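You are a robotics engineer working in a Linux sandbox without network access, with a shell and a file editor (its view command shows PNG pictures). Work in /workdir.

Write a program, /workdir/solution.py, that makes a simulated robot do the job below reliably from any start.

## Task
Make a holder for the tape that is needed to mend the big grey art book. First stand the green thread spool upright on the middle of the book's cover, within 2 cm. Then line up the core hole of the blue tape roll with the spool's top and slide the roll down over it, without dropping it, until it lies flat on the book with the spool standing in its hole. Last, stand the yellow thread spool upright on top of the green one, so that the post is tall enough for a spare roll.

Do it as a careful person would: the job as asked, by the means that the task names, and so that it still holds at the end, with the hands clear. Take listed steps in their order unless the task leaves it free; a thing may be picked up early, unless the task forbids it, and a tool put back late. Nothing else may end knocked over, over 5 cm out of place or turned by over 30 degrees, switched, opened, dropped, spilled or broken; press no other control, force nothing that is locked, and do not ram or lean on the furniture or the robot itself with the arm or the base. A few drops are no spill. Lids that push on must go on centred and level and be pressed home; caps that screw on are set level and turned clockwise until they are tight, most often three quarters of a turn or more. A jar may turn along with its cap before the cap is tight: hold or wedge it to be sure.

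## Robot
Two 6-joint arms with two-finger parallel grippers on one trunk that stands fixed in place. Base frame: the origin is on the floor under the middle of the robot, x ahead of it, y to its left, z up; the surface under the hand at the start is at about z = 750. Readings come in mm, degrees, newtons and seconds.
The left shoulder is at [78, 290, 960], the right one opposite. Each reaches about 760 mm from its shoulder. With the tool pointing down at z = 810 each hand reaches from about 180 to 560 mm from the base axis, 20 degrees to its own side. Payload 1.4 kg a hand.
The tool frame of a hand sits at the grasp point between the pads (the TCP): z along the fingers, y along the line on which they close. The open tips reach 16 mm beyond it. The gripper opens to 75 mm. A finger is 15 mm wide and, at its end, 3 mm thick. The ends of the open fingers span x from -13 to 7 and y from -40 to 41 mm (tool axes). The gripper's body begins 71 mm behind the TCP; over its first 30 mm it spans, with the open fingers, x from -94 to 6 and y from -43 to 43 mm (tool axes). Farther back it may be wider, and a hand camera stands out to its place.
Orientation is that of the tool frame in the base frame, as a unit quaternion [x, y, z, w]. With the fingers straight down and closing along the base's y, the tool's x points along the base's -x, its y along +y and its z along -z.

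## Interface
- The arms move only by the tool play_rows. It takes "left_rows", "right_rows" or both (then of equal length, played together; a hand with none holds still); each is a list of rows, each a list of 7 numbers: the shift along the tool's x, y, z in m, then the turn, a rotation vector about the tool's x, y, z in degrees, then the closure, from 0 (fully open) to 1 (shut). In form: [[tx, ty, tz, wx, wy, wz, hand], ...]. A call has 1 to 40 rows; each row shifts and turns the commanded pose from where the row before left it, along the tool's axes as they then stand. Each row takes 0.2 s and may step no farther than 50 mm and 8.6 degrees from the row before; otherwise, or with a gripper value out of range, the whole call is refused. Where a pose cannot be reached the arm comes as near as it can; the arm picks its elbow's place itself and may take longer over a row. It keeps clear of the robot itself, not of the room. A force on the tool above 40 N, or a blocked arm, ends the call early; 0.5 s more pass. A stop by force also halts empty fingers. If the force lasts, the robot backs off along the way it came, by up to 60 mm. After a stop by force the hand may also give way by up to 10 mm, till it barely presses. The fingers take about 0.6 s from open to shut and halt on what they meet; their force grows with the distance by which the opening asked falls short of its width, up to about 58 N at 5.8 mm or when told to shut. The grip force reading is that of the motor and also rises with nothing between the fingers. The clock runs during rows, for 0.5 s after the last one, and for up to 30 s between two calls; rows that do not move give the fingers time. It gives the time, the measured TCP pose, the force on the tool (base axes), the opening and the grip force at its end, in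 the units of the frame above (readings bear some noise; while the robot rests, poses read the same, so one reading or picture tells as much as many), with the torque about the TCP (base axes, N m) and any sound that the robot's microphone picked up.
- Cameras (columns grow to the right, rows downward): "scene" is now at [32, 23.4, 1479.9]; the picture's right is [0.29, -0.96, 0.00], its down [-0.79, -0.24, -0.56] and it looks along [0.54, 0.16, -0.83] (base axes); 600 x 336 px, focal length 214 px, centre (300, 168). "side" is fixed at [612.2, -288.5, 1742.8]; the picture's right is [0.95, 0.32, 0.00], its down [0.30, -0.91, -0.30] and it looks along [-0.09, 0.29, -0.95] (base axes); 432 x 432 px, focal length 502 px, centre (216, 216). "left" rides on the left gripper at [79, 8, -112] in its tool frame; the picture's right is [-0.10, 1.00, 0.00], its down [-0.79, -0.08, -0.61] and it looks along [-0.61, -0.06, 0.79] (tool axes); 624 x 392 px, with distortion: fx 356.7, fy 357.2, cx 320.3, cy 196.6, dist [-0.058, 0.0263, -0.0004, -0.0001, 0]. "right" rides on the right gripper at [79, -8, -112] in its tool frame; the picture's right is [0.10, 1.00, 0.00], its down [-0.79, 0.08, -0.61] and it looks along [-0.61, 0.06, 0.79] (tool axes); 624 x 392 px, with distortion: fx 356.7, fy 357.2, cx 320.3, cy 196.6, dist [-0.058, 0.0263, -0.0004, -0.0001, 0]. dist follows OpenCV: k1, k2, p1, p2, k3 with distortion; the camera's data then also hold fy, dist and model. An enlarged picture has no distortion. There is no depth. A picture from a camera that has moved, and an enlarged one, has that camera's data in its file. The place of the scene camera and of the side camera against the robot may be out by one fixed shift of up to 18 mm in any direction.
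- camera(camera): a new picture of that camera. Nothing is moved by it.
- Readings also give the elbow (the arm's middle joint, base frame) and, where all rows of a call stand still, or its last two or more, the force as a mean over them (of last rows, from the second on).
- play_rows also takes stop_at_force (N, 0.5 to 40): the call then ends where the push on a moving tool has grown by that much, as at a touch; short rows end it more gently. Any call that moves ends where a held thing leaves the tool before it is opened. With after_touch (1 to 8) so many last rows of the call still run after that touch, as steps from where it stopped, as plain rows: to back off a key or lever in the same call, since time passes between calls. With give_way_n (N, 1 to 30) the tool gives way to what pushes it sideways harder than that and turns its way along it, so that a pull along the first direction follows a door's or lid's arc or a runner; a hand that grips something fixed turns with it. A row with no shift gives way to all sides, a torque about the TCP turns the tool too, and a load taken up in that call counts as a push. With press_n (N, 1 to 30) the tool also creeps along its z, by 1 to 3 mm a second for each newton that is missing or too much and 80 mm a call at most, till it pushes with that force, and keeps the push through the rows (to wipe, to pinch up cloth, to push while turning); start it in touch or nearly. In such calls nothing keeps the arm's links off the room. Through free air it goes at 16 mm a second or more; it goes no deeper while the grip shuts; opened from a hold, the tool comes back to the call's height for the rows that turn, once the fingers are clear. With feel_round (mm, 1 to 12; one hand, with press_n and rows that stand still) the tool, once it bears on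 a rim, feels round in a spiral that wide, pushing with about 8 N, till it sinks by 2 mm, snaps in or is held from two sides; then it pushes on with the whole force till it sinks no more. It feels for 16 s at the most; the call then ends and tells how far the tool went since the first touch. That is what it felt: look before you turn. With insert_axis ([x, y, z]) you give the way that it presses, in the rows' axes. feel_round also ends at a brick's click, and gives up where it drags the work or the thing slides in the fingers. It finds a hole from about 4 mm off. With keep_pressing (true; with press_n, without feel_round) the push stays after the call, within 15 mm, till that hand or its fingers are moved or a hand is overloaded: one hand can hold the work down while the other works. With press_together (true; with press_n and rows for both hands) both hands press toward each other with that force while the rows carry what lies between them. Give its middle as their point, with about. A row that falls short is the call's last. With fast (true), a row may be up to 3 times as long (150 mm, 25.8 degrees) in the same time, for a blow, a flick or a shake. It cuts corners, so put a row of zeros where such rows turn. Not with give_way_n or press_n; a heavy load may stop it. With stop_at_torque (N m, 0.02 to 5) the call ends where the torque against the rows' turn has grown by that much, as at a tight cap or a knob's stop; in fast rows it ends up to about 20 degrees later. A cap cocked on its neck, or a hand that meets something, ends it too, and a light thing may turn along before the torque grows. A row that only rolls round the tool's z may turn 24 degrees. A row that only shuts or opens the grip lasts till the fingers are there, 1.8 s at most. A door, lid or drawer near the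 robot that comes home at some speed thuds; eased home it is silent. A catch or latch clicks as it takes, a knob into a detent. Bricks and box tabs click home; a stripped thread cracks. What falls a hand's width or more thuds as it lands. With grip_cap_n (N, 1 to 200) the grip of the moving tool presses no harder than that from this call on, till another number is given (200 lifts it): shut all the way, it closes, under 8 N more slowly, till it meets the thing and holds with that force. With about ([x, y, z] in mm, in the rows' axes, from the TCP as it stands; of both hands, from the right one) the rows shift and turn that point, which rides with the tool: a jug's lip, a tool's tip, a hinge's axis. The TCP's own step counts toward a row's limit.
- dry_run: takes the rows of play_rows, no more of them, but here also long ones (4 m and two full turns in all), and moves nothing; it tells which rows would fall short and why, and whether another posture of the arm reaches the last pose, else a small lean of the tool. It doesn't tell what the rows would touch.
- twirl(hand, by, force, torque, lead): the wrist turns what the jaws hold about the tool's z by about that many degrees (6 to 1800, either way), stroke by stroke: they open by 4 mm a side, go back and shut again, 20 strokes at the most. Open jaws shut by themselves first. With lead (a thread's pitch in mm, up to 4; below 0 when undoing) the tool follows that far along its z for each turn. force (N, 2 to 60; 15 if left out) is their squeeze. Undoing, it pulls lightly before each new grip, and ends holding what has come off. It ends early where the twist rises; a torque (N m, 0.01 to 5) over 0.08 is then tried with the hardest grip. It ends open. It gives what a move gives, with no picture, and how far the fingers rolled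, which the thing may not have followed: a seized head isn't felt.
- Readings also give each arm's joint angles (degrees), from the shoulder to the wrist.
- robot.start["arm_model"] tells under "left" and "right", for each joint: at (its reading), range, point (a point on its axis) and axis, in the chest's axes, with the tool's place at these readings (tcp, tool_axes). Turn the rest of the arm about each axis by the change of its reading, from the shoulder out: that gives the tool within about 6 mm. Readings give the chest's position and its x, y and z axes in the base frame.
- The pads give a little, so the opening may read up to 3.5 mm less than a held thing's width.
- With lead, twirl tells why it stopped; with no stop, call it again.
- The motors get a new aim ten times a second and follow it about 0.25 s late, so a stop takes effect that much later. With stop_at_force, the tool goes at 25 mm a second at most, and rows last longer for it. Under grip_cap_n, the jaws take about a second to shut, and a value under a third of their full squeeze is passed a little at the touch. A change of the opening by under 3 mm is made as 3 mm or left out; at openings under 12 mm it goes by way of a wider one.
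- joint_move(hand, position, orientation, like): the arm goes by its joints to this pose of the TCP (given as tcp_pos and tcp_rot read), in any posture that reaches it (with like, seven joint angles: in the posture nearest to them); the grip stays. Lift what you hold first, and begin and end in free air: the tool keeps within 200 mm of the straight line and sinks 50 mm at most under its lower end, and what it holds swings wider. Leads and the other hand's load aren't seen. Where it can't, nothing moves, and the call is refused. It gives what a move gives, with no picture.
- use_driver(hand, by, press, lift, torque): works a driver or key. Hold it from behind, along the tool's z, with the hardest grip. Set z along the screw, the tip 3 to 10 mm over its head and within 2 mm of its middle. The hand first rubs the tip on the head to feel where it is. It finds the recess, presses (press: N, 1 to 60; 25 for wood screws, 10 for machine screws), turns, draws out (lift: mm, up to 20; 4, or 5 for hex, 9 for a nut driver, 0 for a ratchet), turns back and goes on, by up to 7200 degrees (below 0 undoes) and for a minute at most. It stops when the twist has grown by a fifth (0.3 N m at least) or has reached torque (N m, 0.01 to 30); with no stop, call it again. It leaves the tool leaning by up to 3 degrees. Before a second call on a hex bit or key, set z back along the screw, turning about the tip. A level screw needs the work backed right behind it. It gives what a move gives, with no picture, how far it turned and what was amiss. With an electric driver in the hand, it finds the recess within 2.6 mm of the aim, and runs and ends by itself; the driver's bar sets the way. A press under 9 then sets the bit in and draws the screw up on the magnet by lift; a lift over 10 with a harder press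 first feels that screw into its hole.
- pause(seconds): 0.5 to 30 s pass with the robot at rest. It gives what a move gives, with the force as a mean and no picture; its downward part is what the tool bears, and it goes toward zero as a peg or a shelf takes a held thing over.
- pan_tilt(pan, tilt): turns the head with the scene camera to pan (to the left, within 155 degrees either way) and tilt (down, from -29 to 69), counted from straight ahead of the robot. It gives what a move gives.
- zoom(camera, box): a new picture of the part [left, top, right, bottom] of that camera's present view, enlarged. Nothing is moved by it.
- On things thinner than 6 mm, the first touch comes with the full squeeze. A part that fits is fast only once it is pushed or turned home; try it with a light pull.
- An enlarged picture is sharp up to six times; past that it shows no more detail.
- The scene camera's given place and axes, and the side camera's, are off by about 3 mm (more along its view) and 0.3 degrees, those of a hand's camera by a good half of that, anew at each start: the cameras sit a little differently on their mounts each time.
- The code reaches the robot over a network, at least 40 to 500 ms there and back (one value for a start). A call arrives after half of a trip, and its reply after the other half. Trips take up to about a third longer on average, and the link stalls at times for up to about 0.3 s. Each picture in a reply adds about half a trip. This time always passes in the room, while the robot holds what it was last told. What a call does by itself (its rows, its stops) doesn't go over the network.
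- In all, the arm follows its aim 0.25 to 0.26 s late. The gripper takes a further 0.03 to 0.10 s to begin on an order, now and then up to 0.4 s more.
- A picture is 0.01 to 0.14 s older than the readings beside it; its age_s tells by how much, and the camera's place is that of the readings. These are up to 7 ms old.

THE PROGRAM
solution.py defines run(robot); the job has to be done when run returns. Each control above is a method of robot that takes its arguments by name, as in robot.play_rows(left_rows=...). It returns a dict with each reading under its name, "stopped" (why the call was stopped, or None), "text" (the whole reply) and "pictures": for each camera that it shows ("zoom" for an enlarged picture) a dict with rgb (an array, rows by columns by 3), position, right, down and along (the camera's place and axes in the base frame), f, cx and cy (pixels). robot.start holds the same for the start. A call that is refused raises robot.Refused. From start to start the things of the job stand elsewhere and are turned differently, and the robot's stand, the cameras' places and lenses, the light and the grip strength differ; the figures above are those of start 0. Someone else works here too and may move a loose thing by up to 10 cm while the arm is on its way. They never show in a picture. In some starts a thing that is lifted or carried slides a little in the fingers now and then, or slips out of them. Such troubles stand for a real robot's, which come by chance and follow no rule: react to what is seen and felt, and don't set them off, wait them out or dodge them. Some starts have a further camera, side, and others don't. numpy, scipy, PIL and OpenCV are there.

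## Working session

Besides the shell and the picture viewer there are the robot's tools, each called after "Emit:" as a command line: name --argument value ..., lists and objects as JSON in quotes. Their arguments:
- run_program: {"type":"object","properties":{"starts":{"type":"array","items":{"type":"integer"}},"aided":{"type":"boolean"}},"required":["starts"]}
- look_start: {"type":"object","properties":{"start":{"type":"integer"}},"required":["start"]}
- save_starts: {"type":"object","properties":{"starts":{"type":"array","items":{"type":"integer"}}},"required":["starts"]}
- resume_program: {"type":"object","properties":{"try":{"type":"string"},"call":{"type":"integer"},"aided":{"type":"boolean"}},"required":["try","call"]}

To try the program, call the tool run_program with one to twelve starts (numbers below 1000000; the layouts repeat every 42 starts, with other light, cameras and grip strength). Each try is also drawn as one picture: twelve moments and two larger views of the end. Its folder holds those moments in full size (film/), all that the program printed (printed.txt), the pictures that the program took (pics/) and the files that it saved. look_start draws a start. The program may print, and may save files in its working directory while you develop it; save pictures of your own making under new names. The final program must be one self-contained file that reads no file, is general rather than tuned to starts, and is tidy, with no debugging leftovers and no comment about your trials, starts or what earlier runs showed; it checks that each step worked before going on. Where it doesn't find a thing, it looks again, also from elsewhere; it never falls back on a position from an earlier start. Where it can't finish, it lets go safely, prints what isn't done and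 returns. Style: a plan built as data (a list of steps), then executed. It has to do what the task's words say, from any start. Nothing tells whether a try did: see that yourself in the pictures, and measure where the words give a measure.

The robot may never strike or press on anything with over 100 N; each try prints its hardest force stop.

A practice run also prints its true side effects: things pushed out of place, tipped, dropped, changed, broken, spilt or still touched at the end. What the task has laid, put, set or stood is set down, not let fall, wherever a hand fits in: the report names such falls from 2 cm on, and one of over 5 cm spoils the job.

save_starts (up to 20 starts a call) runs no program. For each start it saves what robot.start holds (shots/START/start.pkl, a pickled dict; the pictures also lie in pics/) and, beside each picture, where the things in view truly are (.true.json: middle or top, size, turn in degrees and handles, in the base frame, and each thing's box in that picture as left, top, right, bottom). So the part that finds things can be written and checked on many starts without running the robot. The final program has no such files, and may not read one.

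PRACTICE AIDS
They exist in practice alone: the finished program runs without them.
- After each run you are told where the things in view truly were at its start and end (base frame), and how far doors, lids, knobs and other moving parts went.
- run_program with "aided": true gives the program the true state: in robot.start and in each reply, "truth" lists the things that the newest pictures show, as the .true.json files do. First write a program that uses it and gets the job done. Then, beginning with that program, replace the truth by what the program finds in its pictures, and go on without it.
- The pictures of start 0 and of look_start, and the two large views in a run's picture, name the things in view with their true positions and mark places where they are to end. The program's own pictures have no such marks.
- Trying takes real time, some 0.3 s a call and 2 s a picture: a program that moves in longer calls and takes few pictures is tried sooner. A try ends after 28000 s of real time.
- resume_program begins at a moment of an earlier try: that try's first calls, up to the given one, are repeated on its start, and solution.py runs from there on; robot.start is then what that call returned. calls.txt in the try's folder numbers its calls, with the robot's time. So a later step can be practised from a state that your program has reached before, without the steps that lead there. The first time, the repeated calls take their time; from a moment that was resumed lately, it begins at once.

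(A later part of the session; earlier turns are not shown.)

```bash
cd /workdir; cat dev/build.sh; wc -l src/*.py; cat src/a_head.py src/b_vision.py
```

```text
#!/bin/sh
cd /workdir; cat src/[a-z]_*.py > dev/prog.py
if [ "$1" = final ]; then cp dev/prog.py solution.py; else cat dev/prog.py dev/debug.py $1 > solution.py; fi
  102 src/a_head.py
  336 src/b_vision.py
  173 src/c_arm.py
  132 src/d_survey.py
  196 src/e_plan.py
  130 src/f_skills.py
   45 src/g_job.py
 1114 total
"""Builds a tape holder on the art book: green spool, tape roll over it, yellow spool on top.

The head camera surveys the table, the hand cameras guide each grasp and each placing, and a
thing that no single arm can both take and place is passed on by way of a free spot on the table.
Lengths are in mm and angles in degrees, in the robot's base frame.
"""
import copy
from collections import namedtuple

import cv2
import numpy as np
from scipy.ndimage import gaussian_filter1d
from scipy.optimize import least_squares
from scipy.spatial.transform import Rotation

UP = np.array([0.0, 0.0, 1.0])
LEVEL = np.array([1.0, 1.0, 0.0])
TABLE_Z = 750.0
BOOK_SIZE = np.array([260.0, 300.0, 36.0])
SPOOL_R, SPOOL_H, THREAD_R, THREAD_H, FLANGE_H = 16.8, 54.0, 15.6, 41.0, 5.0
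ROLL_R, ROLL_H, CORE_R, HOLE_R = 56.0, 25.0, 41.2, 38.0
HEIGHT = {"green": SPOOL_H, "yellow": SPOOL_H, "tape": ROLL_H}
RADIUS = {"green": SPOOL_R, "yellow": SPOOL_R, "tape": ROLL_R}

Thing = namedtuple("Thing", "name centre axis")
Pose = namedtuple("Pose", "position rotation")


class Setback(Exception):
    """An attempt did not go as planned; the table has to be looked at again."""


# ---------------------------------------------------------------- geometry

def unit(v):
    return v / np.maximum(np.linalg.norm(v, axis=-1, keepdims=True), 1e-9)


def level_length(v):
    return np.hypot(v[..., 0], v[..., 1])


def bearing(v):
    return np.degrees(np.arctan2(v[..., 1], v[..., 0]))


def angle_between(a, b):
    return np.degrees(np.arccos(np.clip(unit(a) @ unit(b), -1, 1)))


def ramp(value, low, high):
    return np.clip((value - low) / (high - low), 0, 1)


def turn(axis, degrees):
    """Rotation matrices about "x", "y" or "z", one for each angle."""
    vectors = np.multiply.outer(np.radians(degrees), np.eye(3)["xyz".index(axis)])
    return Rotation.from_rotvec(vectors.reshape(-1, 3)).as_matrix().reshape(np.shape(degrees) + (3, 3))


def swing(source, target):
    """The shortest rotation that takes one direction to another."""
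    normal = np.cross(source, target)
    normal = unit(normal) if np.linalg.norm(normal) > 1e-9 else np.array([0.0, 1.0, 0.0])
    return Rotation.from_rotvec(normal * angle_between(source, target), degrees=True).as_matrix()


def grid(centre, across, up, step=4.0):
    """Places around centre, within across sideways and up in height."""
    side = np.arange(-(across // step), across // step + 1) * step
    height = np.arange(-(up // step), up // step + 1) * step
    return centre + np.stack(np.meshgrid(side, side, height), -1).reshape(-1, 3)


def is_upright(thing, within=8.0):
    return abs(thing.axis[2]) > np.cos(np.radians(within))


def top_of(thing):
    return thing.centre + UP * HEIGHT[thing.name] / 2


def resting_on(name, place):
    """The thing as it stands upright, or lies flat, with the middle of its foot at place."""
    return Thing(name, place + UP * HEIGHT[name] / 2, UP)


def distance_to_thing(thing, points):
    offset = points - thing.centre
    along = offset @ thing.axis
    across = np.sqrt(np.maximum(np.sum(offset ** 2, -1) - along ** 2, 0))
    beyond = np.stack([across - RADIUS[thing.name], np.abs(along) - HEIGHT[thing.name] / 2], -1)
    return np.linalg.norm(np.maximum(beyond, 0), axis=-1) + np.minimum(beyond.max(-1), 0)


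def distance_to_book(book, points):
    """The book's pose is the middle of its cover and its yaw: (x, y, z, yaw)."""
    local = (points - book[:3]) @ turn("z", book[3])
    beyond = np.concatenate([np.abs(local[..., :2]) - BOOK_SIZE[:2] / 2, local[..., 2:]], -1)
    return np.linalg.norm(np.maximum(beyond, 0), axis=-1) + np.minimum(beyond.max(-1), 0)


# ---------------------------------------------------------------- vision

def chroma(rgb):
    log = np.log(np.maximum(rgb, 0) + 4)
    return np.stack([log[..., 0] - log[..., 1], log[..., 2] - log[..., 1]], -1)


def colour_match(rgb, name):
    """How well colours fit a thing's colour, from 0 to 1."""
    a, b = np.moveaxis(chroma(rgb), -1, 0)
    if name == "tape":
        return ramp(b - a, 0.2, 0.55)
    if name == "green":
        return ramp(-b, 0.5, 0.85) * ramp(-a - 0.3 * b, 0.1, 0.25)
    return ramp(-b, 0.8, 1.1) * ramp(a, 0.25, 0.4) * ramp(-a - 0.55 * b, -0.05, 0.1)


class View:
    """A picture with its camera's geometry."""

    def __init__(self, picture):
        self.rgb = picture["rgb"].astype(np.float32)
        self.origin = np.array(picture["position"], float)
        self.axes = np.array([picture[k] for k in ("right", "down", "along")], float)
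        self.focal = np.array([picture["f"], picture.get("fy", picture["f"])], float)
        self.centre = np.array([picture["cx"], picture["cy"]], float) - 0.5
        self.size = np.array(self.rgb.shape[1::-1])
        if "dist" in picture:
            self.rgb = cv2.undistort(self.rgb, self.matrix(), np.array(picture["dist"], float))
        self.smooth = cv2.GaussianBlur(self.rgb, (0, 0), 0.8)
        self.hidden = np.zeros(self.rgb.shape[:2], np.uint8)

    def rotate(self, rotation, pivot):
        self.origin = pivot + rotation @ (self.origin - pivot)
        self.axes = self.axes @ rotation.T

    def matrix(self):
        return np.array([[self.focal[0], 0, self.centre[0]], [0, self.focal[1], self.centre[1]], [0, 0, 1]])

    def project(self, points):
        local = (np.asarray(points, float) - self.origin) @ self.axes.T
        return self.centre + self.focal * local[..., :2] / np.maximum(local[..., 2:], 1.0)

    def hide(self, points):
        """Leaves out of later fits whatever lies behind the body that the points span."""
        hull = cv2.convexHull(np.rint(self.project(points)).astype(np.int32))
        cv2.fillConvexPoly(self.hidden, hull, 1)
        cv2.polylines(self.hidden, [hull], True, 1, 7)

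    def cells(self, pixels):
        column, row = np.moveaxis(np.clip(np.rint(pixels), 0, self.size - 1).astype(int), -1, 0)
        return row, column

    def shows(self, pixels, border=2):
        inside = np.all((pixels >= border) & (pixels <= self.size - 1 - border), -1)
        return inside & (self.hidden[self.cells(pixels)] == 0)

    def sample(self, pixels):
        flat = np.clip(pixels, -1e4, 1e4).reshape(-1, pixels.shape[-2], 2).astype(np.float32)
        out = cv2.remap(self.smooth, flat, None, cv2.INTER_LINEAR, borderMode=cv2.BORDER_REPLICATE)
        return out.reshape(pixels.shape[:-1] + (3,))


def outline(name, centre, axis, eye):
    """Visible edges of a spool or the roll, seen from eye, in the thing's own axes.

    Gives points on the edges, the edges' directions, points just beside them on the thing's
    side, and which of the edges border its colour.
    """
    half = HEIGHT[name] / 2
    rise = (eye - centre) @ axis
    distance = max(np.linalg.norm(eye - centre - rise * axis), 1e-3)
    facing = lambda r: np.degrees(np.arccos(min(r / distance, 1)))
    edges = []

    def arc(r, z, start, stop, count, dr=0.0, dz=0.0, colour=True):
        out, along, _ = np.moveaxis(turn("z", np.linspace(start, stop, count)), -1, 0)
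        edges.append((r * out + z * UP, along, (r + dr) * out + (z + dz) * UP, np.full(count, colour)))

    def flanks(r, low, high, count):
        heights = np.linspace(low, high, count)[:, None] * UP
        for out in turn("z", [facing(r), -facing(r)])[..., 0]:
            edges.append((r * out + heights, np.tile(UP, (count, 1)), (r - 1) * out + heights, np.full(count, True)))

    if name == "tape":
        phi = facing(ROLL_R)
        flanks(ROLL_R, 3 - half, half - 3, 4)
        for side in (1, -1):
            if side * rise > half + 0.03 * distance:
                arc(ROLL_R, side * half, phi, 360 - phi, 30, dr=-1)
                arc(CORE_R, side * half, 0, 360, 44, dr=1)
                arc(ROLL_R, side * half, -0.9 * phi, 0.9 * phi, 20, dz=-side, colour=False)
            else:
                arc(ROLL_R, side * half, -phi, phi, 30, dz=-side)
    else:
        end, flange, phi = THREAD_H / 2, half - FLANGE_H, 0.7 * facing(SPOOL_R)
        slope = lambda side: (side * rise - flange) / distance
        shown = lambda side: min(end, flange - 7 * slope(side)) - 2
        flanks(THREAD_R, -max(shown(-1), 0), max(shown(1), 0), 16)
        for side in (1, -1):
            overhung = slope(side) * (SPOOL_R - THREAD_R) > flange - end
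            arc(*((SPOOL_R, side * flange) if overhung else (THREAD_R, side * end)), -phi, phi, 14, dz=-side)
            if side * rise > half + 0.08 * distance:
                arc(SPOOL_R, side * half, 0, 360, 28, dr=-1, colour=False)
            elif side * rise < half:
                arc(SPOOL_R, side * half, -phi, phi, 10, dz=-side, colour=False)
    return [np.concatenate(part) for part in zip(*edges)]


def own_axes(centre, axis, eye):
    toward = unit(eye - centre - ((eye - centre) @ axis) * axis)
    return np.array([toward, np.cross(axis, toward), axis])


def edge_normals(view, points, beside, along):
    """Pixels of edge points, and unit vectors across the edge that lead away from beside."""
    pixels = view.project(points)
    tangent = unit(view.project(points + along) - pixels)
    normal = tangent[:, ::-1] * [1, -1]
    away = np.sum((pixels - view.project(beside)) * normal, -1)
    return pixels, normal * np.where(away < 0, -1, 1)[:, None]


def find_edges(view, pixels, normal, reach, name=None, coloured=None):
    """Offset along each normal to the best edge within reach, and that edge's strength."""
    steps = np.arange(-reach - 3, reach + 3.01, 0.5)
    line = pixels[:, None] + steps[:, None] * normal[:, None]
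    across = normal[:, None, ::-1] * [1, -1]
    profile = sum(view.sample(line + k * across) for k in (-1.5, 0, 1.5)) / 3
    strength = np.linalg.norm(np.gradient(profile, axis=1), axis=-1) / (profile.mean(-1) + 60)
    if name:
        match, brightness = colour_match(profile, name), profile.mean(-1) + 4
        match *= ramp(brightness / (match * brightness + 1).max(1, keepdims=True), 0.4, 0.7)
        match = gaussian_filter1d(match, 1, axis=1)
        gate = np.clip(np.roll(match, 5, 1) - 0.8 * np.roll(match, -5, 1), 0, 1)
        gated = np.sqrt(strength * 0.1) * gate
        strength = np.where(coloured[:, None], gated, strength)
    score = strength * view.shows(line) * (np.abs(steps) <= reach) * np.exp(-0.5 * (steps / reach) ** 2)
    best = np.clip(score.argmax(1), 1, len(steps) - 2)
    rows = np.arange(len(best))
    before, peak, after = (strength[rows, best + k] for k in (-1, 0, 1))
    shift = np.clip(0.5 * (before - after) / np.minimum(before - 2 * peak + after, -1e-9), -1, 1)
    return steps[best] + 0.5 * shift, peak * (score[rows, best] > 0)


def fit_thing(view, guess, axis_slack, slack=np.inf):
    """Fits a spool or the roll to a picture's edges, starting from a rough pose.

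    The slacks tell how far the axis and the middle (by x, y, z) may be from the guess.
    Gives the thing and the share of its visible outline that was found.
    """
    name, centre, prior = guess
    sideways = own_axes(centre, prior, view.origin)[:2]
    state = np.append(centre, [0.0, 0.0])
    axis_of = lambda s: unit(prior + s[3:] @ sideways)
    scale = view.focal[0] / np.linalg.norm(centre - view.origin)
    share = 0.0
    for millimetres in (9, 6, 4, 2.5, 1.5, 1):
        reach = max(millimetres * scale, 2)
        centre, axis = state[:3], axis_of(state)
        local, along, beside, coloured = outline(name, centre, axis, view.origin)
        frame = own_axes(centre, axis, view.origin)
        pixels, normal = edge_normals(view, centre + local @ frame, centre + beside @ frame, along @ frame)
        offset, strength = find_edges(view, pixels, normal, reach, name, coloured)
        found = (strength > 0.012) & view.shows(pixels) & (coloured | (millimetres < 5))
        if found.sum() < 12:
            return guess, 0.0
        target = pixels + offset[:, None] * normal
        weight = np.where(coloured, 1.0, 0.7)

        def misses(s):
            moved = view.project(s[:3] + local @ own_axes(s[:3], axis_of(s), view.origin))
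            return np.sum((moved - target) * normal, -1)

        def residuals(s):
            miss = misses(s)[found]
            soft = max(0.2 * reach, 0.5)
            robust = np.sign(miss) * soft * np.sqrt(np.log1p((miss / soft) ** 2)) * weight[found]
            priors = np.append(s[3:] / np.radians(axis_slack), (s[:3] - guess.centre) / slack)
            return np.append(robust, priors * max(1.5, 0.5 * reach))

        state = least_squares(residuals, state, x_scale=[1, 1, 1, 0.02, 0.02], max_nfev=12).x
        seen = coloured & view.shows(pixels)
        share = np.sum(found & seen & (np.abs(misses(state)) < max(1.2, 0.7 * scale))) / max(seen.sum(), 0.7 * coloured.sum())
    return Thing(name, state[:3], axis_of(state)), share


def colour_probes(name):
    """Points in a thing's own axes that should show its colour, and points that should not."""
    def rings(radii, heights, degrees):
        phi = np.radians(degrees)
        return [(r * np.cos(p), r * np.sin(p), z) for r in radii for z in heights for p in phi]

    if name == "tape":
        near, around = np.linspace(-70, 70, 7), np.arange(0, 360, 24)
        inside = rings((44, 53), [12.5], around) + rings([56], (-9, 0), near)
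        outside = rings([36], [12.5], around) + rings([63], [12.5], np.arange(95, 270, 21))
        outside += rings([58], [-17], near)
    else:
        inside = rings([THREAD_R], (-18, -6, 6, 16), (-58, -25, 0, 25, 58))
        outside = rings((20, 23), (-15, 0, 15), (-85, 85)) + rings([SPOOL_R], (-26, 26), (-40, -15, 15, 40))
        outside += rings([6], [27], (0, 120, 240))
    return np.array(inside), np.array(outside)


def search_thing(view, name, centres, axes, keep=4):
    """Of the given places and axes, the few distinct ones where the picture best shows the thing."""
    match = colour_match(view.smooth, name)

    def read(points):
        pixels = view.project(points)
        return match[view.cells(pixels)] * view.shows(pixels, 0)

    inside, outside = colour_probes(name)
    scores, poses = [], []
    for axis in axes:
        offset = view.origin - centres
        toward = unit(offset - (offset @ axis)[:, None] * axis)
        frames = np.stack([toward, np.cross(axis, toward), np.broadcast_to(axis, toward.shape)], 1)
        likely = read(centres[:, None] + inside[::6] @ frames).mean(1) > 0.3
        places, frames = centres[likely], frames[likely]
        scores.append(read(places[:, None] + inside @ frames).mean(1) - read(places[:, None] + outside @ frames).mean(1))
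        poses.append(np.hstack([places, frames[:, 2]]))
    scores, poses = np.concatenate(scores), np.concatenate(poses)
    best = []
    while len(best) < keep and len(scores) and scores.max() > 0.3:
        pose = poses[scores.argmax()]
        best.append(Thing(name, pose[:3], pose[3:]))
        apart = np.linalg.norm(np.cross(poses[:, :3] - pose[:3], unit(pose[:3] - view.origin)), axis=1) > 14
        apart |= np.abs(poses[:, 3:] @ pose[3:]) < 0.7
        scores, poses = scores[apart], poses[apart]
    return best


def find_thing(view, name, centres, axes, axis_slack, height_slack=np.inf):
    """The best fit among the given places and axes and the share of its outline, or (None, 0)."""
    slack = np.array([np.inf, np.inf, height_slack])
    fits = [fit_thing(view, guess, axis_slack, slack) for guess in search_thing(view, name, centres, axes, 3)]
    return max(fits, key=lambda fit: fit[1], default=(None, 0.0))


MAP_STEP = 4.0
MAP = np.stack(np.meshgrid(np.arange(100, 1000, MAP_STEP), np.arange(-700, 700, MAP_STEP), indexing="ij"), -1)


def map_view(view, z):
    """The picture laid on the level plane at z: its colours, their roughness, and where it is seen."""
    pixels = view.project(np.dstack([MAP, np.full(MAP.shape[:2], z)]))
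    colours = view.sample(pixels)
    slopes = np.concatenate(np.gradient(np.log(colours + 10), axis=(0, 1)), -1)
    return colours, np.linalg.norm(slopes, axis=-1), view.shows(pixels)


def search_book(view, keep=4):
    """The few poses (x, y, z, yaw) of the cover that best hold a grey, printed patch."""
    z = TABLE_Z + BOOK_SIZE[2]
    colours, rough, seen = map_view(view, z)
    tint = chroma(colours) @ [-1, 1]
    ground = cv2.morphologyEx(colours.mean(-1), cv2.MORPH_OPEN, np.ones((9, 9)))
    grey = ramp(tint - np.median(tint[seen]), 0.04, 0.14) * (tint < 0.2)
    grey *= ramp(ground / np.median(ground[seen]), 1.08, 0.95)
    cover = (grey * ramp(cv2.blur(rough, (7, 7)), 0.03, 0.09) * seen).astype(np.float32)
    span = np.arange(-60, 61) * MAP_STEP
    offsets = np.stack(np.meshgrid(span, span, indexing="ij"), -1)
    yaws = np.arange(0, 180, 5)
    scores = []
    for yaw in yaws:
        beyond = np.max(np.abs(offsets @ turn("z", yaw)[:2, :2]) - BOOK_SIZE[:2] / 2, -1)
        inside, band = beyond < 0, (beyond >= 0) & (beyond < 30)
        scores.append(cv2.filter2D(cover, -1, inside / inside.sum() - 0.6 * band / band.sum()))
    scores, poses = np.array(scores), []
    while len(poses) < keep and scores.max() > 0.2:
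        k, i, j = np.unravel_index(scores.argmax(), scores.shape)
        poses.append(np.array([*MAP[i, j], z, yaws[k], scores.max()]))
        alike = np.abs((yaws - yaws[k] + 90) % 180 - 90) < 50
        scores[alike, max(i - 10, 0):i + 11, max(j - 10, 0):j + 11] = 0
    return poses


def align_book(view, pose):
    """Shifts and turns a rough pose of the book onto the long straight edges near it."""
    shifts = np.arange(-44.0, 45.0)
    local, directions, sides = book_edges(pose, view.origin)
    across = np.abs(np.cross(directions, UP))
    lines = (local[:, None] + shifts[:, None] * across[:, None])
    best = []
    for yaw in pose[3] + np.arange(-9, 9.1, 1.0):
        colours = np.log(view.sample(view.project(pose[:3] + lines @ turn("z", yaw).T)) + 10)
        slopes = np.gradient(colours, axis=1).reshape(-1, 6, len(shifts), 3)
        straight = np.linalg.norm(np.median(slopes, 1), axis=-1)
        straight = gaussian_filter1d(np.sqrt(straight), 1.5, axis=1)
        straight = straight.reshape(-1, 3, len(shifts)).mean(1)
        along_x, along_y = (straight[sides[::18] % 2 == k].sum(0) for k in (0, 1))
        shift = turn("z", yaw) @ [shifts[along_x.argmax()], shifts[along_y.argmax()], 0]
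        best.append((along_x.max() + along_y.max(), *(pose[:3] + shift), yaw))
    return np.array(max(best)[1:])


def book_edges(pose, eye):
    """Points on the book's visible level edges, their directions and their side's number."""
    eye = (eye - pose[:3]) @ turn("z", pose[3])
    points, directions, sides = [], [], []
    for side in range(4):
        out, along = turn("z", 90 * side).T[:2]
        line = (out + np.linspace(-0.9, 0.9, 18)[:, None] * along) * BOOK_SIZE / 2
        for z in (0, -BOOK_SIZE[2]) if (eye - line[0]) @ out > 0.06 * eye[2] else (0,):
            points.append(line + z * UP)
            directions.append(np.tile(along, (len(line), 1)))
            sides.append(np.full(len(line), side))
    return np.concatenate(points), np.concatenate(directions), np.concatenate(sides)


def fit_book(view, pose, height_slack=6.0):
    """Fits the book to a picture's edges. Gives its pose and the share found of each side."""
    pose, height = np.array(pose[:4], float), pose[2]
    scale = view.focal[0] / np.linalg.norm(pose[:3] - view.origin)
    for millimetres in (8, 6, 4, 2.5, 2):
        reach = max(millimetres * scale, 2)
        local, directions, sides = book_edges(pose, view.origin)
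        placed = lambda s: s[:3] + local @ turn("z", s[3]).T
        pixels, normal = edge_normals(view, placed(pose), pose[:3], directions @ turn("z", pose[3]).T)
        offset, strength = find_edges(view, pixels, normal, reach)
        found = (strength > 0.008) & view.shows(pixels)
        target = pixels + offset[:, None] * normal
        misses = lambda s: np.sum((view.project(placed(s)) - target) * normal, -1)
        soft = max(0.2 * reach, 0.5)

        def residuals(s):
            miss = misses(s)[found]
            return np.append(np.sign(miss) * soft * np.sqrt(np.log1p((miss / soft) ** 2)), (s[2] - height) / height_slack * 3*soft)

        pose = least_squares(residuals, pose, max_nfev=12).x
    good = found & (np.abs(misses(pose)) < 1.0)
    return pose, np.array([good[sides == side].mean() for side in range(4)])
```

```bash
cd /workdir; cat src/c_arm.py src/d_survey.py
```

```text
# ---------------------------------------------------------------- arms

SHOULDER = {"left": np.array([60.0, 300.0, 960.0]), "right": np.array([60.0, -300.0, 960.0])}
FINGERS_DOWN = np.diag([-1.0, 1.0, -1.0])
FULL_OPENING = 75.0
FULL_STRETCH = 512.0


def posture(side, pose):
    """How far an arm is stretched in a pose, and the least room left in its wrist joints."""
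    wrist = pose.position - 166.6 * pose.rotation[..., 2] - 44 * pose.rotation[..., 0] - SHOULDER[side]
    local = turn("z", -bearing(wrist)) @ pose.rotation
    pitch = np.arctan2(local[..., 0, 2], -local[..., 2, 2])
    sway = np.degrees(np.arcsin(np.clip(local[..., 1, 2], -1, 1)))
    out = level_length(wrist) - 20 - 73.8 * np.sin(pitch)
    rise = wrist[..., 2] + 73.8 * np.cos(pitch)
    stretch, upper, lower = np.hypot(out, rise), 264.0, 252.2
    elbow = np.arccos(np.clip((stretch ** 2 - upper ** 2 - lower ** 2) / (2 * upper * lower), -1, 1))
    lift = np.arctan2(out, rise) - np.arctan2(lower * np.sin(elbow), upper + lower * np.cos(elbow))
    bend = 166.2 - np.degrees(pitch + lift + elbow)
    unrolled = turn("y", -np.degrees(pitch)) @ turn("x", sway) @ FINGERS_DOWN
    roll = bearing((unrolled.swapaxes(-1, -2) @ local)[..., 0])
    room = np.min([88 - np.abs(bend), 88 - np.abs(sway), 118 - np.abs(roll), (out - 60) / 3], 0)
    return stretch, room


def shifted(pose, back=0.0, up=0.0):
    """The pose drawn back along the fingers and raised."""
    return Pose(pose.position - back * pose.rotation[:, 2] + up * UP, pose.rotation)


def in_tool(pose, thing):
    return Thing(thing.name, (thing.centre - pose.position) @ pose.rotation, thing.axis @ pose.rotation)


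def in_room(pose, hold):
    return Thing(hold.name, pose.position + pose.rotation @ hold.centre, pose.rotation @ hold.axis)


def aligned(pose, hold, thing):
    """The pose, turned as little as may be, in which the hold coincides with the thing."""
    axis = pose.rotation @ hold.axis
    rotation = swing(axis, thing.axis * np.sign(axis @ thing.axis)) @ pose.rotation
    return Pose(thing.centre - rotation @ hold.centre, rotation)


class Arm:
    """One arm with its gripper and its hand camera.

    The hand leans a few degrees from its reading. That lean is measured on things that stand
    level, and all poses that go in and out of this class are corrected for it.
    """

    def __init__(self, robot, side):
        self.robot, self.side = robot, side
        self.lean = np.eye(3)
        self.bias = np.zeros(3)
        self.closure = 0.0
        self.hold = None
        self.astray = False
        self.read(robot.start)
        self.aim = self.reading

    def read(self, reply):
        rotation = Rotation.from_quat(reply[self.side + "_tcp_rot"]).as_matrix()
        self.reading = Pose(np.array(reply[self.side + "_tcp_pos"], float), rotation)
        self.width = reply[self.side + "_grip_width"]

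    def heading(self, position):
        return turn("z", bearing(position - SHOULDER[self.side]))

    def levelling(self, position):
        """The rotation from the read to the true hand, for the hand at this position."""
        heading = self.heading(position)
        return heading @ self.lean @ heading.swapaxes(-1, -2)

    def as_true(self, pose):
        return Pose(pose.position, self.levelling(pose.position) @ pose.rotation)

    def as_read(self, pose):
        return Pose(pose.position, self.levelling(pose.position).swapaxes(-1, -2) @ pose.rotation)

    @property
    def pose(self):
        return self.as_true(self.reading)

    def line(self, start, end, step):
        """Poses on the straight way from start to end, the hand turning along with the arm."""
        first, last = (self.heading(pose.position).T @ pose.rotation for pose in (start, end))
        twist = Rotation.from_matrix(first.T @ last).as_rotvec(degrees=True)
        way = end.position - start.position
        fine = np.linspace(0, 1, 201)
        headings = np.unwrap(bearing(start.position + fine[:, None] * way - SHOULDER[self.side]), period=360)
        turned = np.append(0, np.cumsum(np.abs(np.diff(headings)))) + fine * np.linalg.norm(twist)
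        rows = np.append(0, np.cumsum(np.maximum(np.diff(turned) / 7, np.linalg.norm(way) / 200 / step) + 1e-6))
        shares = np.interp(np.linspace(0, rows[-1], int(rows[-1]) + 2)[1:], rows, fine)
        positions = start.position + shares[:, None] * way
        twists = Rotation.from_rotvec(shares[:, None] * twist, degrees=True).as_matrix()
        return Pose(positions, self.heading(positions) @ first @ twists)

    def play(self, aims, **options):
        """Plays one row for each aim. Gives why the arm was stopped, or None."""
        for first in range(0, len(aims), 40):
            rows = []
            for aim in aims[first:first + 40]:
                shift = (aim.position - self.aim.position) @ self.aim.rotation / 1000
                twist = Rotation.from_matrix(self.aim.rotation.T @ aim.rotation).as_rotvec(degrees=True)
                rows.append([*shift.tolist(), *twist.tolist(), self.closure])
                self.aim = aim
            reply = self.robot.play_rows(**{self.side + "_rows": rows}, **options)
            self.read(reply)
            self.astray |= any("out of reach" in key for key in reply)
            if reply["stopped"]:
                self.aim, self.astray = self.reading, True
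                return reply["stopped"]
        return None

    def move(self, *poses, step=40.0):
        """Moves through the poses in straight lines."""
        aims, start = [], self.aim
        for end in map(self.as_read, poses):
            aims += [Pose(*aim) for aim in zip(*self.line(start, end, step))]
            start = end
        stopped = self.play(aims)
        if stopped:
            raise Setback(f"the {self.side} arm was stopped: {stopped}")

    def approach(self, pose, step=15.0):
        """Moves a short way on and down, allowing for how far the soft arm trails its aim."""
        trail = self.aim.position - self.reading.position
        position = pose.position + np.clip(trail, [-8, -8, -8], [8, 8, 0])
        if pose.position[2] < self.reading.position[2] + 6:
            position[2] = min(position[2], self.aim.position[2])
        self.move(Pose(position, pose.rotation), step=step)

    def grip(self, opening):
        self.closure = float(np.clip(1 - opening / FULL_OPENING, 0, 1))
        self.play([self.aim] * 2)

    def view(self):
        """A picture from the hand camera, with its place corrected for the lean."""
        view = View(self.robot.camera(camera=self.side)["pictures"][self.side])
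        view.rotate(self.levelling(self.reading.position), self.reading.position)
        return view

    def learn_lean(self, view, thing):
        """Levels the hand's frame on a thing that stands upright; gives the thing in that frame."""
        fix, pivot = swing(thing.axis, UP), self.reading.position
        heading = self.heading(pivot)
        self.lean = heading.T @ fix @ heading @ self.lean
        view.rotate(fix, pivot)
        return Thing(thing.name, pivot + fix @ (thing.centre - pivot), UP)

    def rest_pose(self):
        outward = np.sign(SHOULDER[self.side][1])
        return Pose(np.array([200, 520 * outward, 1000.0]), turn("z", 50 * outward) @ turn("y", -10) @ FINGERS_DOWN)

    def is_resting(self):
        return np.linalg.norm(self.aim.position - self.rest_pose().position) < 20

    def rest(self):
        """Goes up and out to the side, clear of the table and of the head camera's view."""
        if self.is_resting():
            return
        now, rest = self.as_true(self.aim), self.rest_pose()
        self.move(shifted(now, up=max(930 - now.position[2], 0)), rest)
        if self.astray:
            self.aim, self.astray = self.as_read(rest), False
            orientation = Rotation.from_matrix(self.aim.rotation).as_quat()
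            self.read(self.robot.joint_move(hand=self.side, position=rest.position.tolist(),
                                            orientation=orientation.tolist()))


# ---------------------------------------------------------------- the table, as the head sees it

LOOK_AT = [(540, 0), (480, 400), (480, -400), (300, 0), (780, 0)]
LYING_AXES = list(turn("z", np.arange(0, 180, 20))[..., 0])
LEANING_AXES = [rotation @ turn("y", tilt)[:, 2] for tilt in (18, 36) for rotation in turn("z", np.arange(0, 360, 45))]


class Table:
    """Where the book and the loose things are, and where the table is bare."""

    def __init__(self, robot):
        self.robot = robot
        self.book = None
        self.things = {}
        self.bare = np.zeros(MAP.shape[:2])
        self.camera = None
        self.facing = None

    def face(self, spot):
        if spot != self.facing:
            way = np.array([*spot, TABLE_Z]) - self.robot.start["pictures"]["scene"]["position"]
            tilt = np.degrees(np.arctan2(-way[2], level_length(way)))
            self.robot.pan_tilt(pan=float(bearing(way)), tilt=float(min(tilt, 66)))
            self.camera, self.facing = View(self.robot.camera(camera="scene")["pictures"]["scene"]), spot

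    def zoom(self, point, radius):
        """An enlarged picture from the head that shows the given radius round a point."""
        size = self.camera.size
        half = self.camera.focal[0] * radius / np.linalg.norm(point - self.camera.origin) * size / size[1]
        half = np.clip(half, size / 12, size / 2)
        middle = np.clip(self.camera.project(point), half, size - half)
        reply = self.robot.zoom(camera="scene", box=[*(middle - half).tolist(), *(middle + half).tolist()])
        return View(reply["pictures"]["zoom"])

    @property
    def floor(self):
        """The table's height as the head camera sees it."""
        return self.book[2] - BOOK_SIZE[2]

    def surface(self, places):
        """The places, set on the table or on the book."""
        top = places * LEVEL + self.book[2] * UP
        return top - np.multiply.outer(distance_to_book(self.book, top) > 0, BOOK_SIZE[2] * UP)

    def find_book(self, wide):
        guesses = search_book(wide)
        for radius in (230, 330):
            if guesses:
                view = self.zoom(guesses[0][:3], radius)
                fits = [(*fit_book(view, align_book(view, guess)), guess[4]) for guess in guesses]
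                pose, sides, _ = max(fits, key=lambda fit: fit[1].mean() + 0.5 * fit[2])
                if sides.mean() > 0.68:
                    return pose
        return None

    def book_is_in_place(self):
        """Whether two neighbouring sides of the book are still seen where they were."""
        pose, sides = fit_book(self.zoom(self.book[:3], 230), self.book, 0.5)
        sure = min(max(sides[0::2]), max(sides[1::2])) > 0.4
        return sure and level_length(pose[:3] - self.book[:3]) < 3

    def find(self, wide, name):
        """Looks for a thing: first as it should stand, then as it may have fallen."""
        places = self.surface(np.pad(MAP.reshape(-1, 2), ((0, 0), (0, 1))))
        standing = places + UP * HEIGHT[name] / 2
        if name == "yellow" and "green" in self.things:
            standing = np.vstack([standing, grid(self.things["green"].centre + UP * SPOOL_H, 16, 0)])
        fallen = (places + UP * 26, LEANING_AXES) if name == "tape" else (places + UP * SPOOL_R, LYING_AXES)
        best, best_share = None, 0.5
        for centres, axes, slack in ((standing, [UP], 1), (*fallen, 10)):
            for guess in search_thing(wide, name, centres, axes, 3):
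                near = centres[np.linalg.norm(centres - guess.centre, axis=1) < 80]
                thing, share = find_thing(self.zoom(guess.centre, 70), name, near, axes, slack, slack)
                if share > best_share:
                    best, best_share = thing, share
                if best_share > 0.75:
                    return best
        return best

    def survey(self):
        """Finds the book and the things anew, turning the head further while any is missing."""
        self.book, self.things = None, {}
        for spot in 2 * LOOK_AT:
            self.face(spot)
            wide = self.zoom(np.array([*spot, TABLE_Z]), 350)
            if spot == LOOK_AT[0]:
                ahead = wide
            if self.book is None:
                self.book = self.find_book(wide)
            for name in HEIGHT:
                if self.book is not None and name not in self.things:
                    thing = self.find(wide, name)
                    self.things.update({name: thing} if thing else {})
            if len(self.things) == len(HEIGHT):
                break
        if self.book is not None:
            self.map_bare(ahead)

    def map_bare(self, view):
        """Marks the smooth stretch of table that the book lies on, with the room round each place."""
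        colours, rough, seen = map_view(view, self.floor)
        smooth = seen & (cv2.blur(rough, (2, 2)) < max(0.035, 2.5 * np.percentile(rough[seen], 25)))
        places = np.dstack([MAP, np.full(seen.shape, self.floor)])
        sights = unit(view.origin - places)
        for thing in self.things.values():
            nearest = places + sights * np.sum((thing.centre - places) * sights, -1, keepdims=True)
            smooth |= seen & (distance_to_thing(thing, nearest) < 22)
        core = cv2.erode(smooth.astype(np.uint8), np.ones((3, 3)))
        _, labels = cv2.connectedComponents(core, connectivity=4)
        near = np.min([level_length(places - thing.centre) for thing in self.things.values()]
                      + [distance_to_book(self.book, places) + 40], 0) < 80
        counts = np.bincount(labels[near & (core > 0)], minlength=2)
        table = cv2.dilate((labels == max(counts.argmax(), 1)).astype(np.uint8), np.ones((3, 3)))
        self.bare = cv2.distanceTransform(table, cv2.DIST_L2, 5) * MAP_STEP

    def without(self, name):
        """The table as it would be with one thing gone."""
        table = copy.copy(self)
        table.things = {other: thing for other, thing in self.things.items() if other != name}
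        return table

    def room_at(self, points):
        """The radius of bare table round each point."""
        cells = np.clip(np.rint((points[..., :2] - MAP[0, 0]) / MAP_STEP), 0, np.array(self.bare.shape) - 1).astype(int)
        return self.bare[cells[..., 0], cells[..., 1]]

    def clearance(self, points, ignore=None):
        """Distances from points to the book and to the loose things."""
        others = [distance_to_thing(thing, points) for name, thing in self.things.items() if name != ignore]
        return np.min([distance_to_book(self.book, points)] + others, 0)
```

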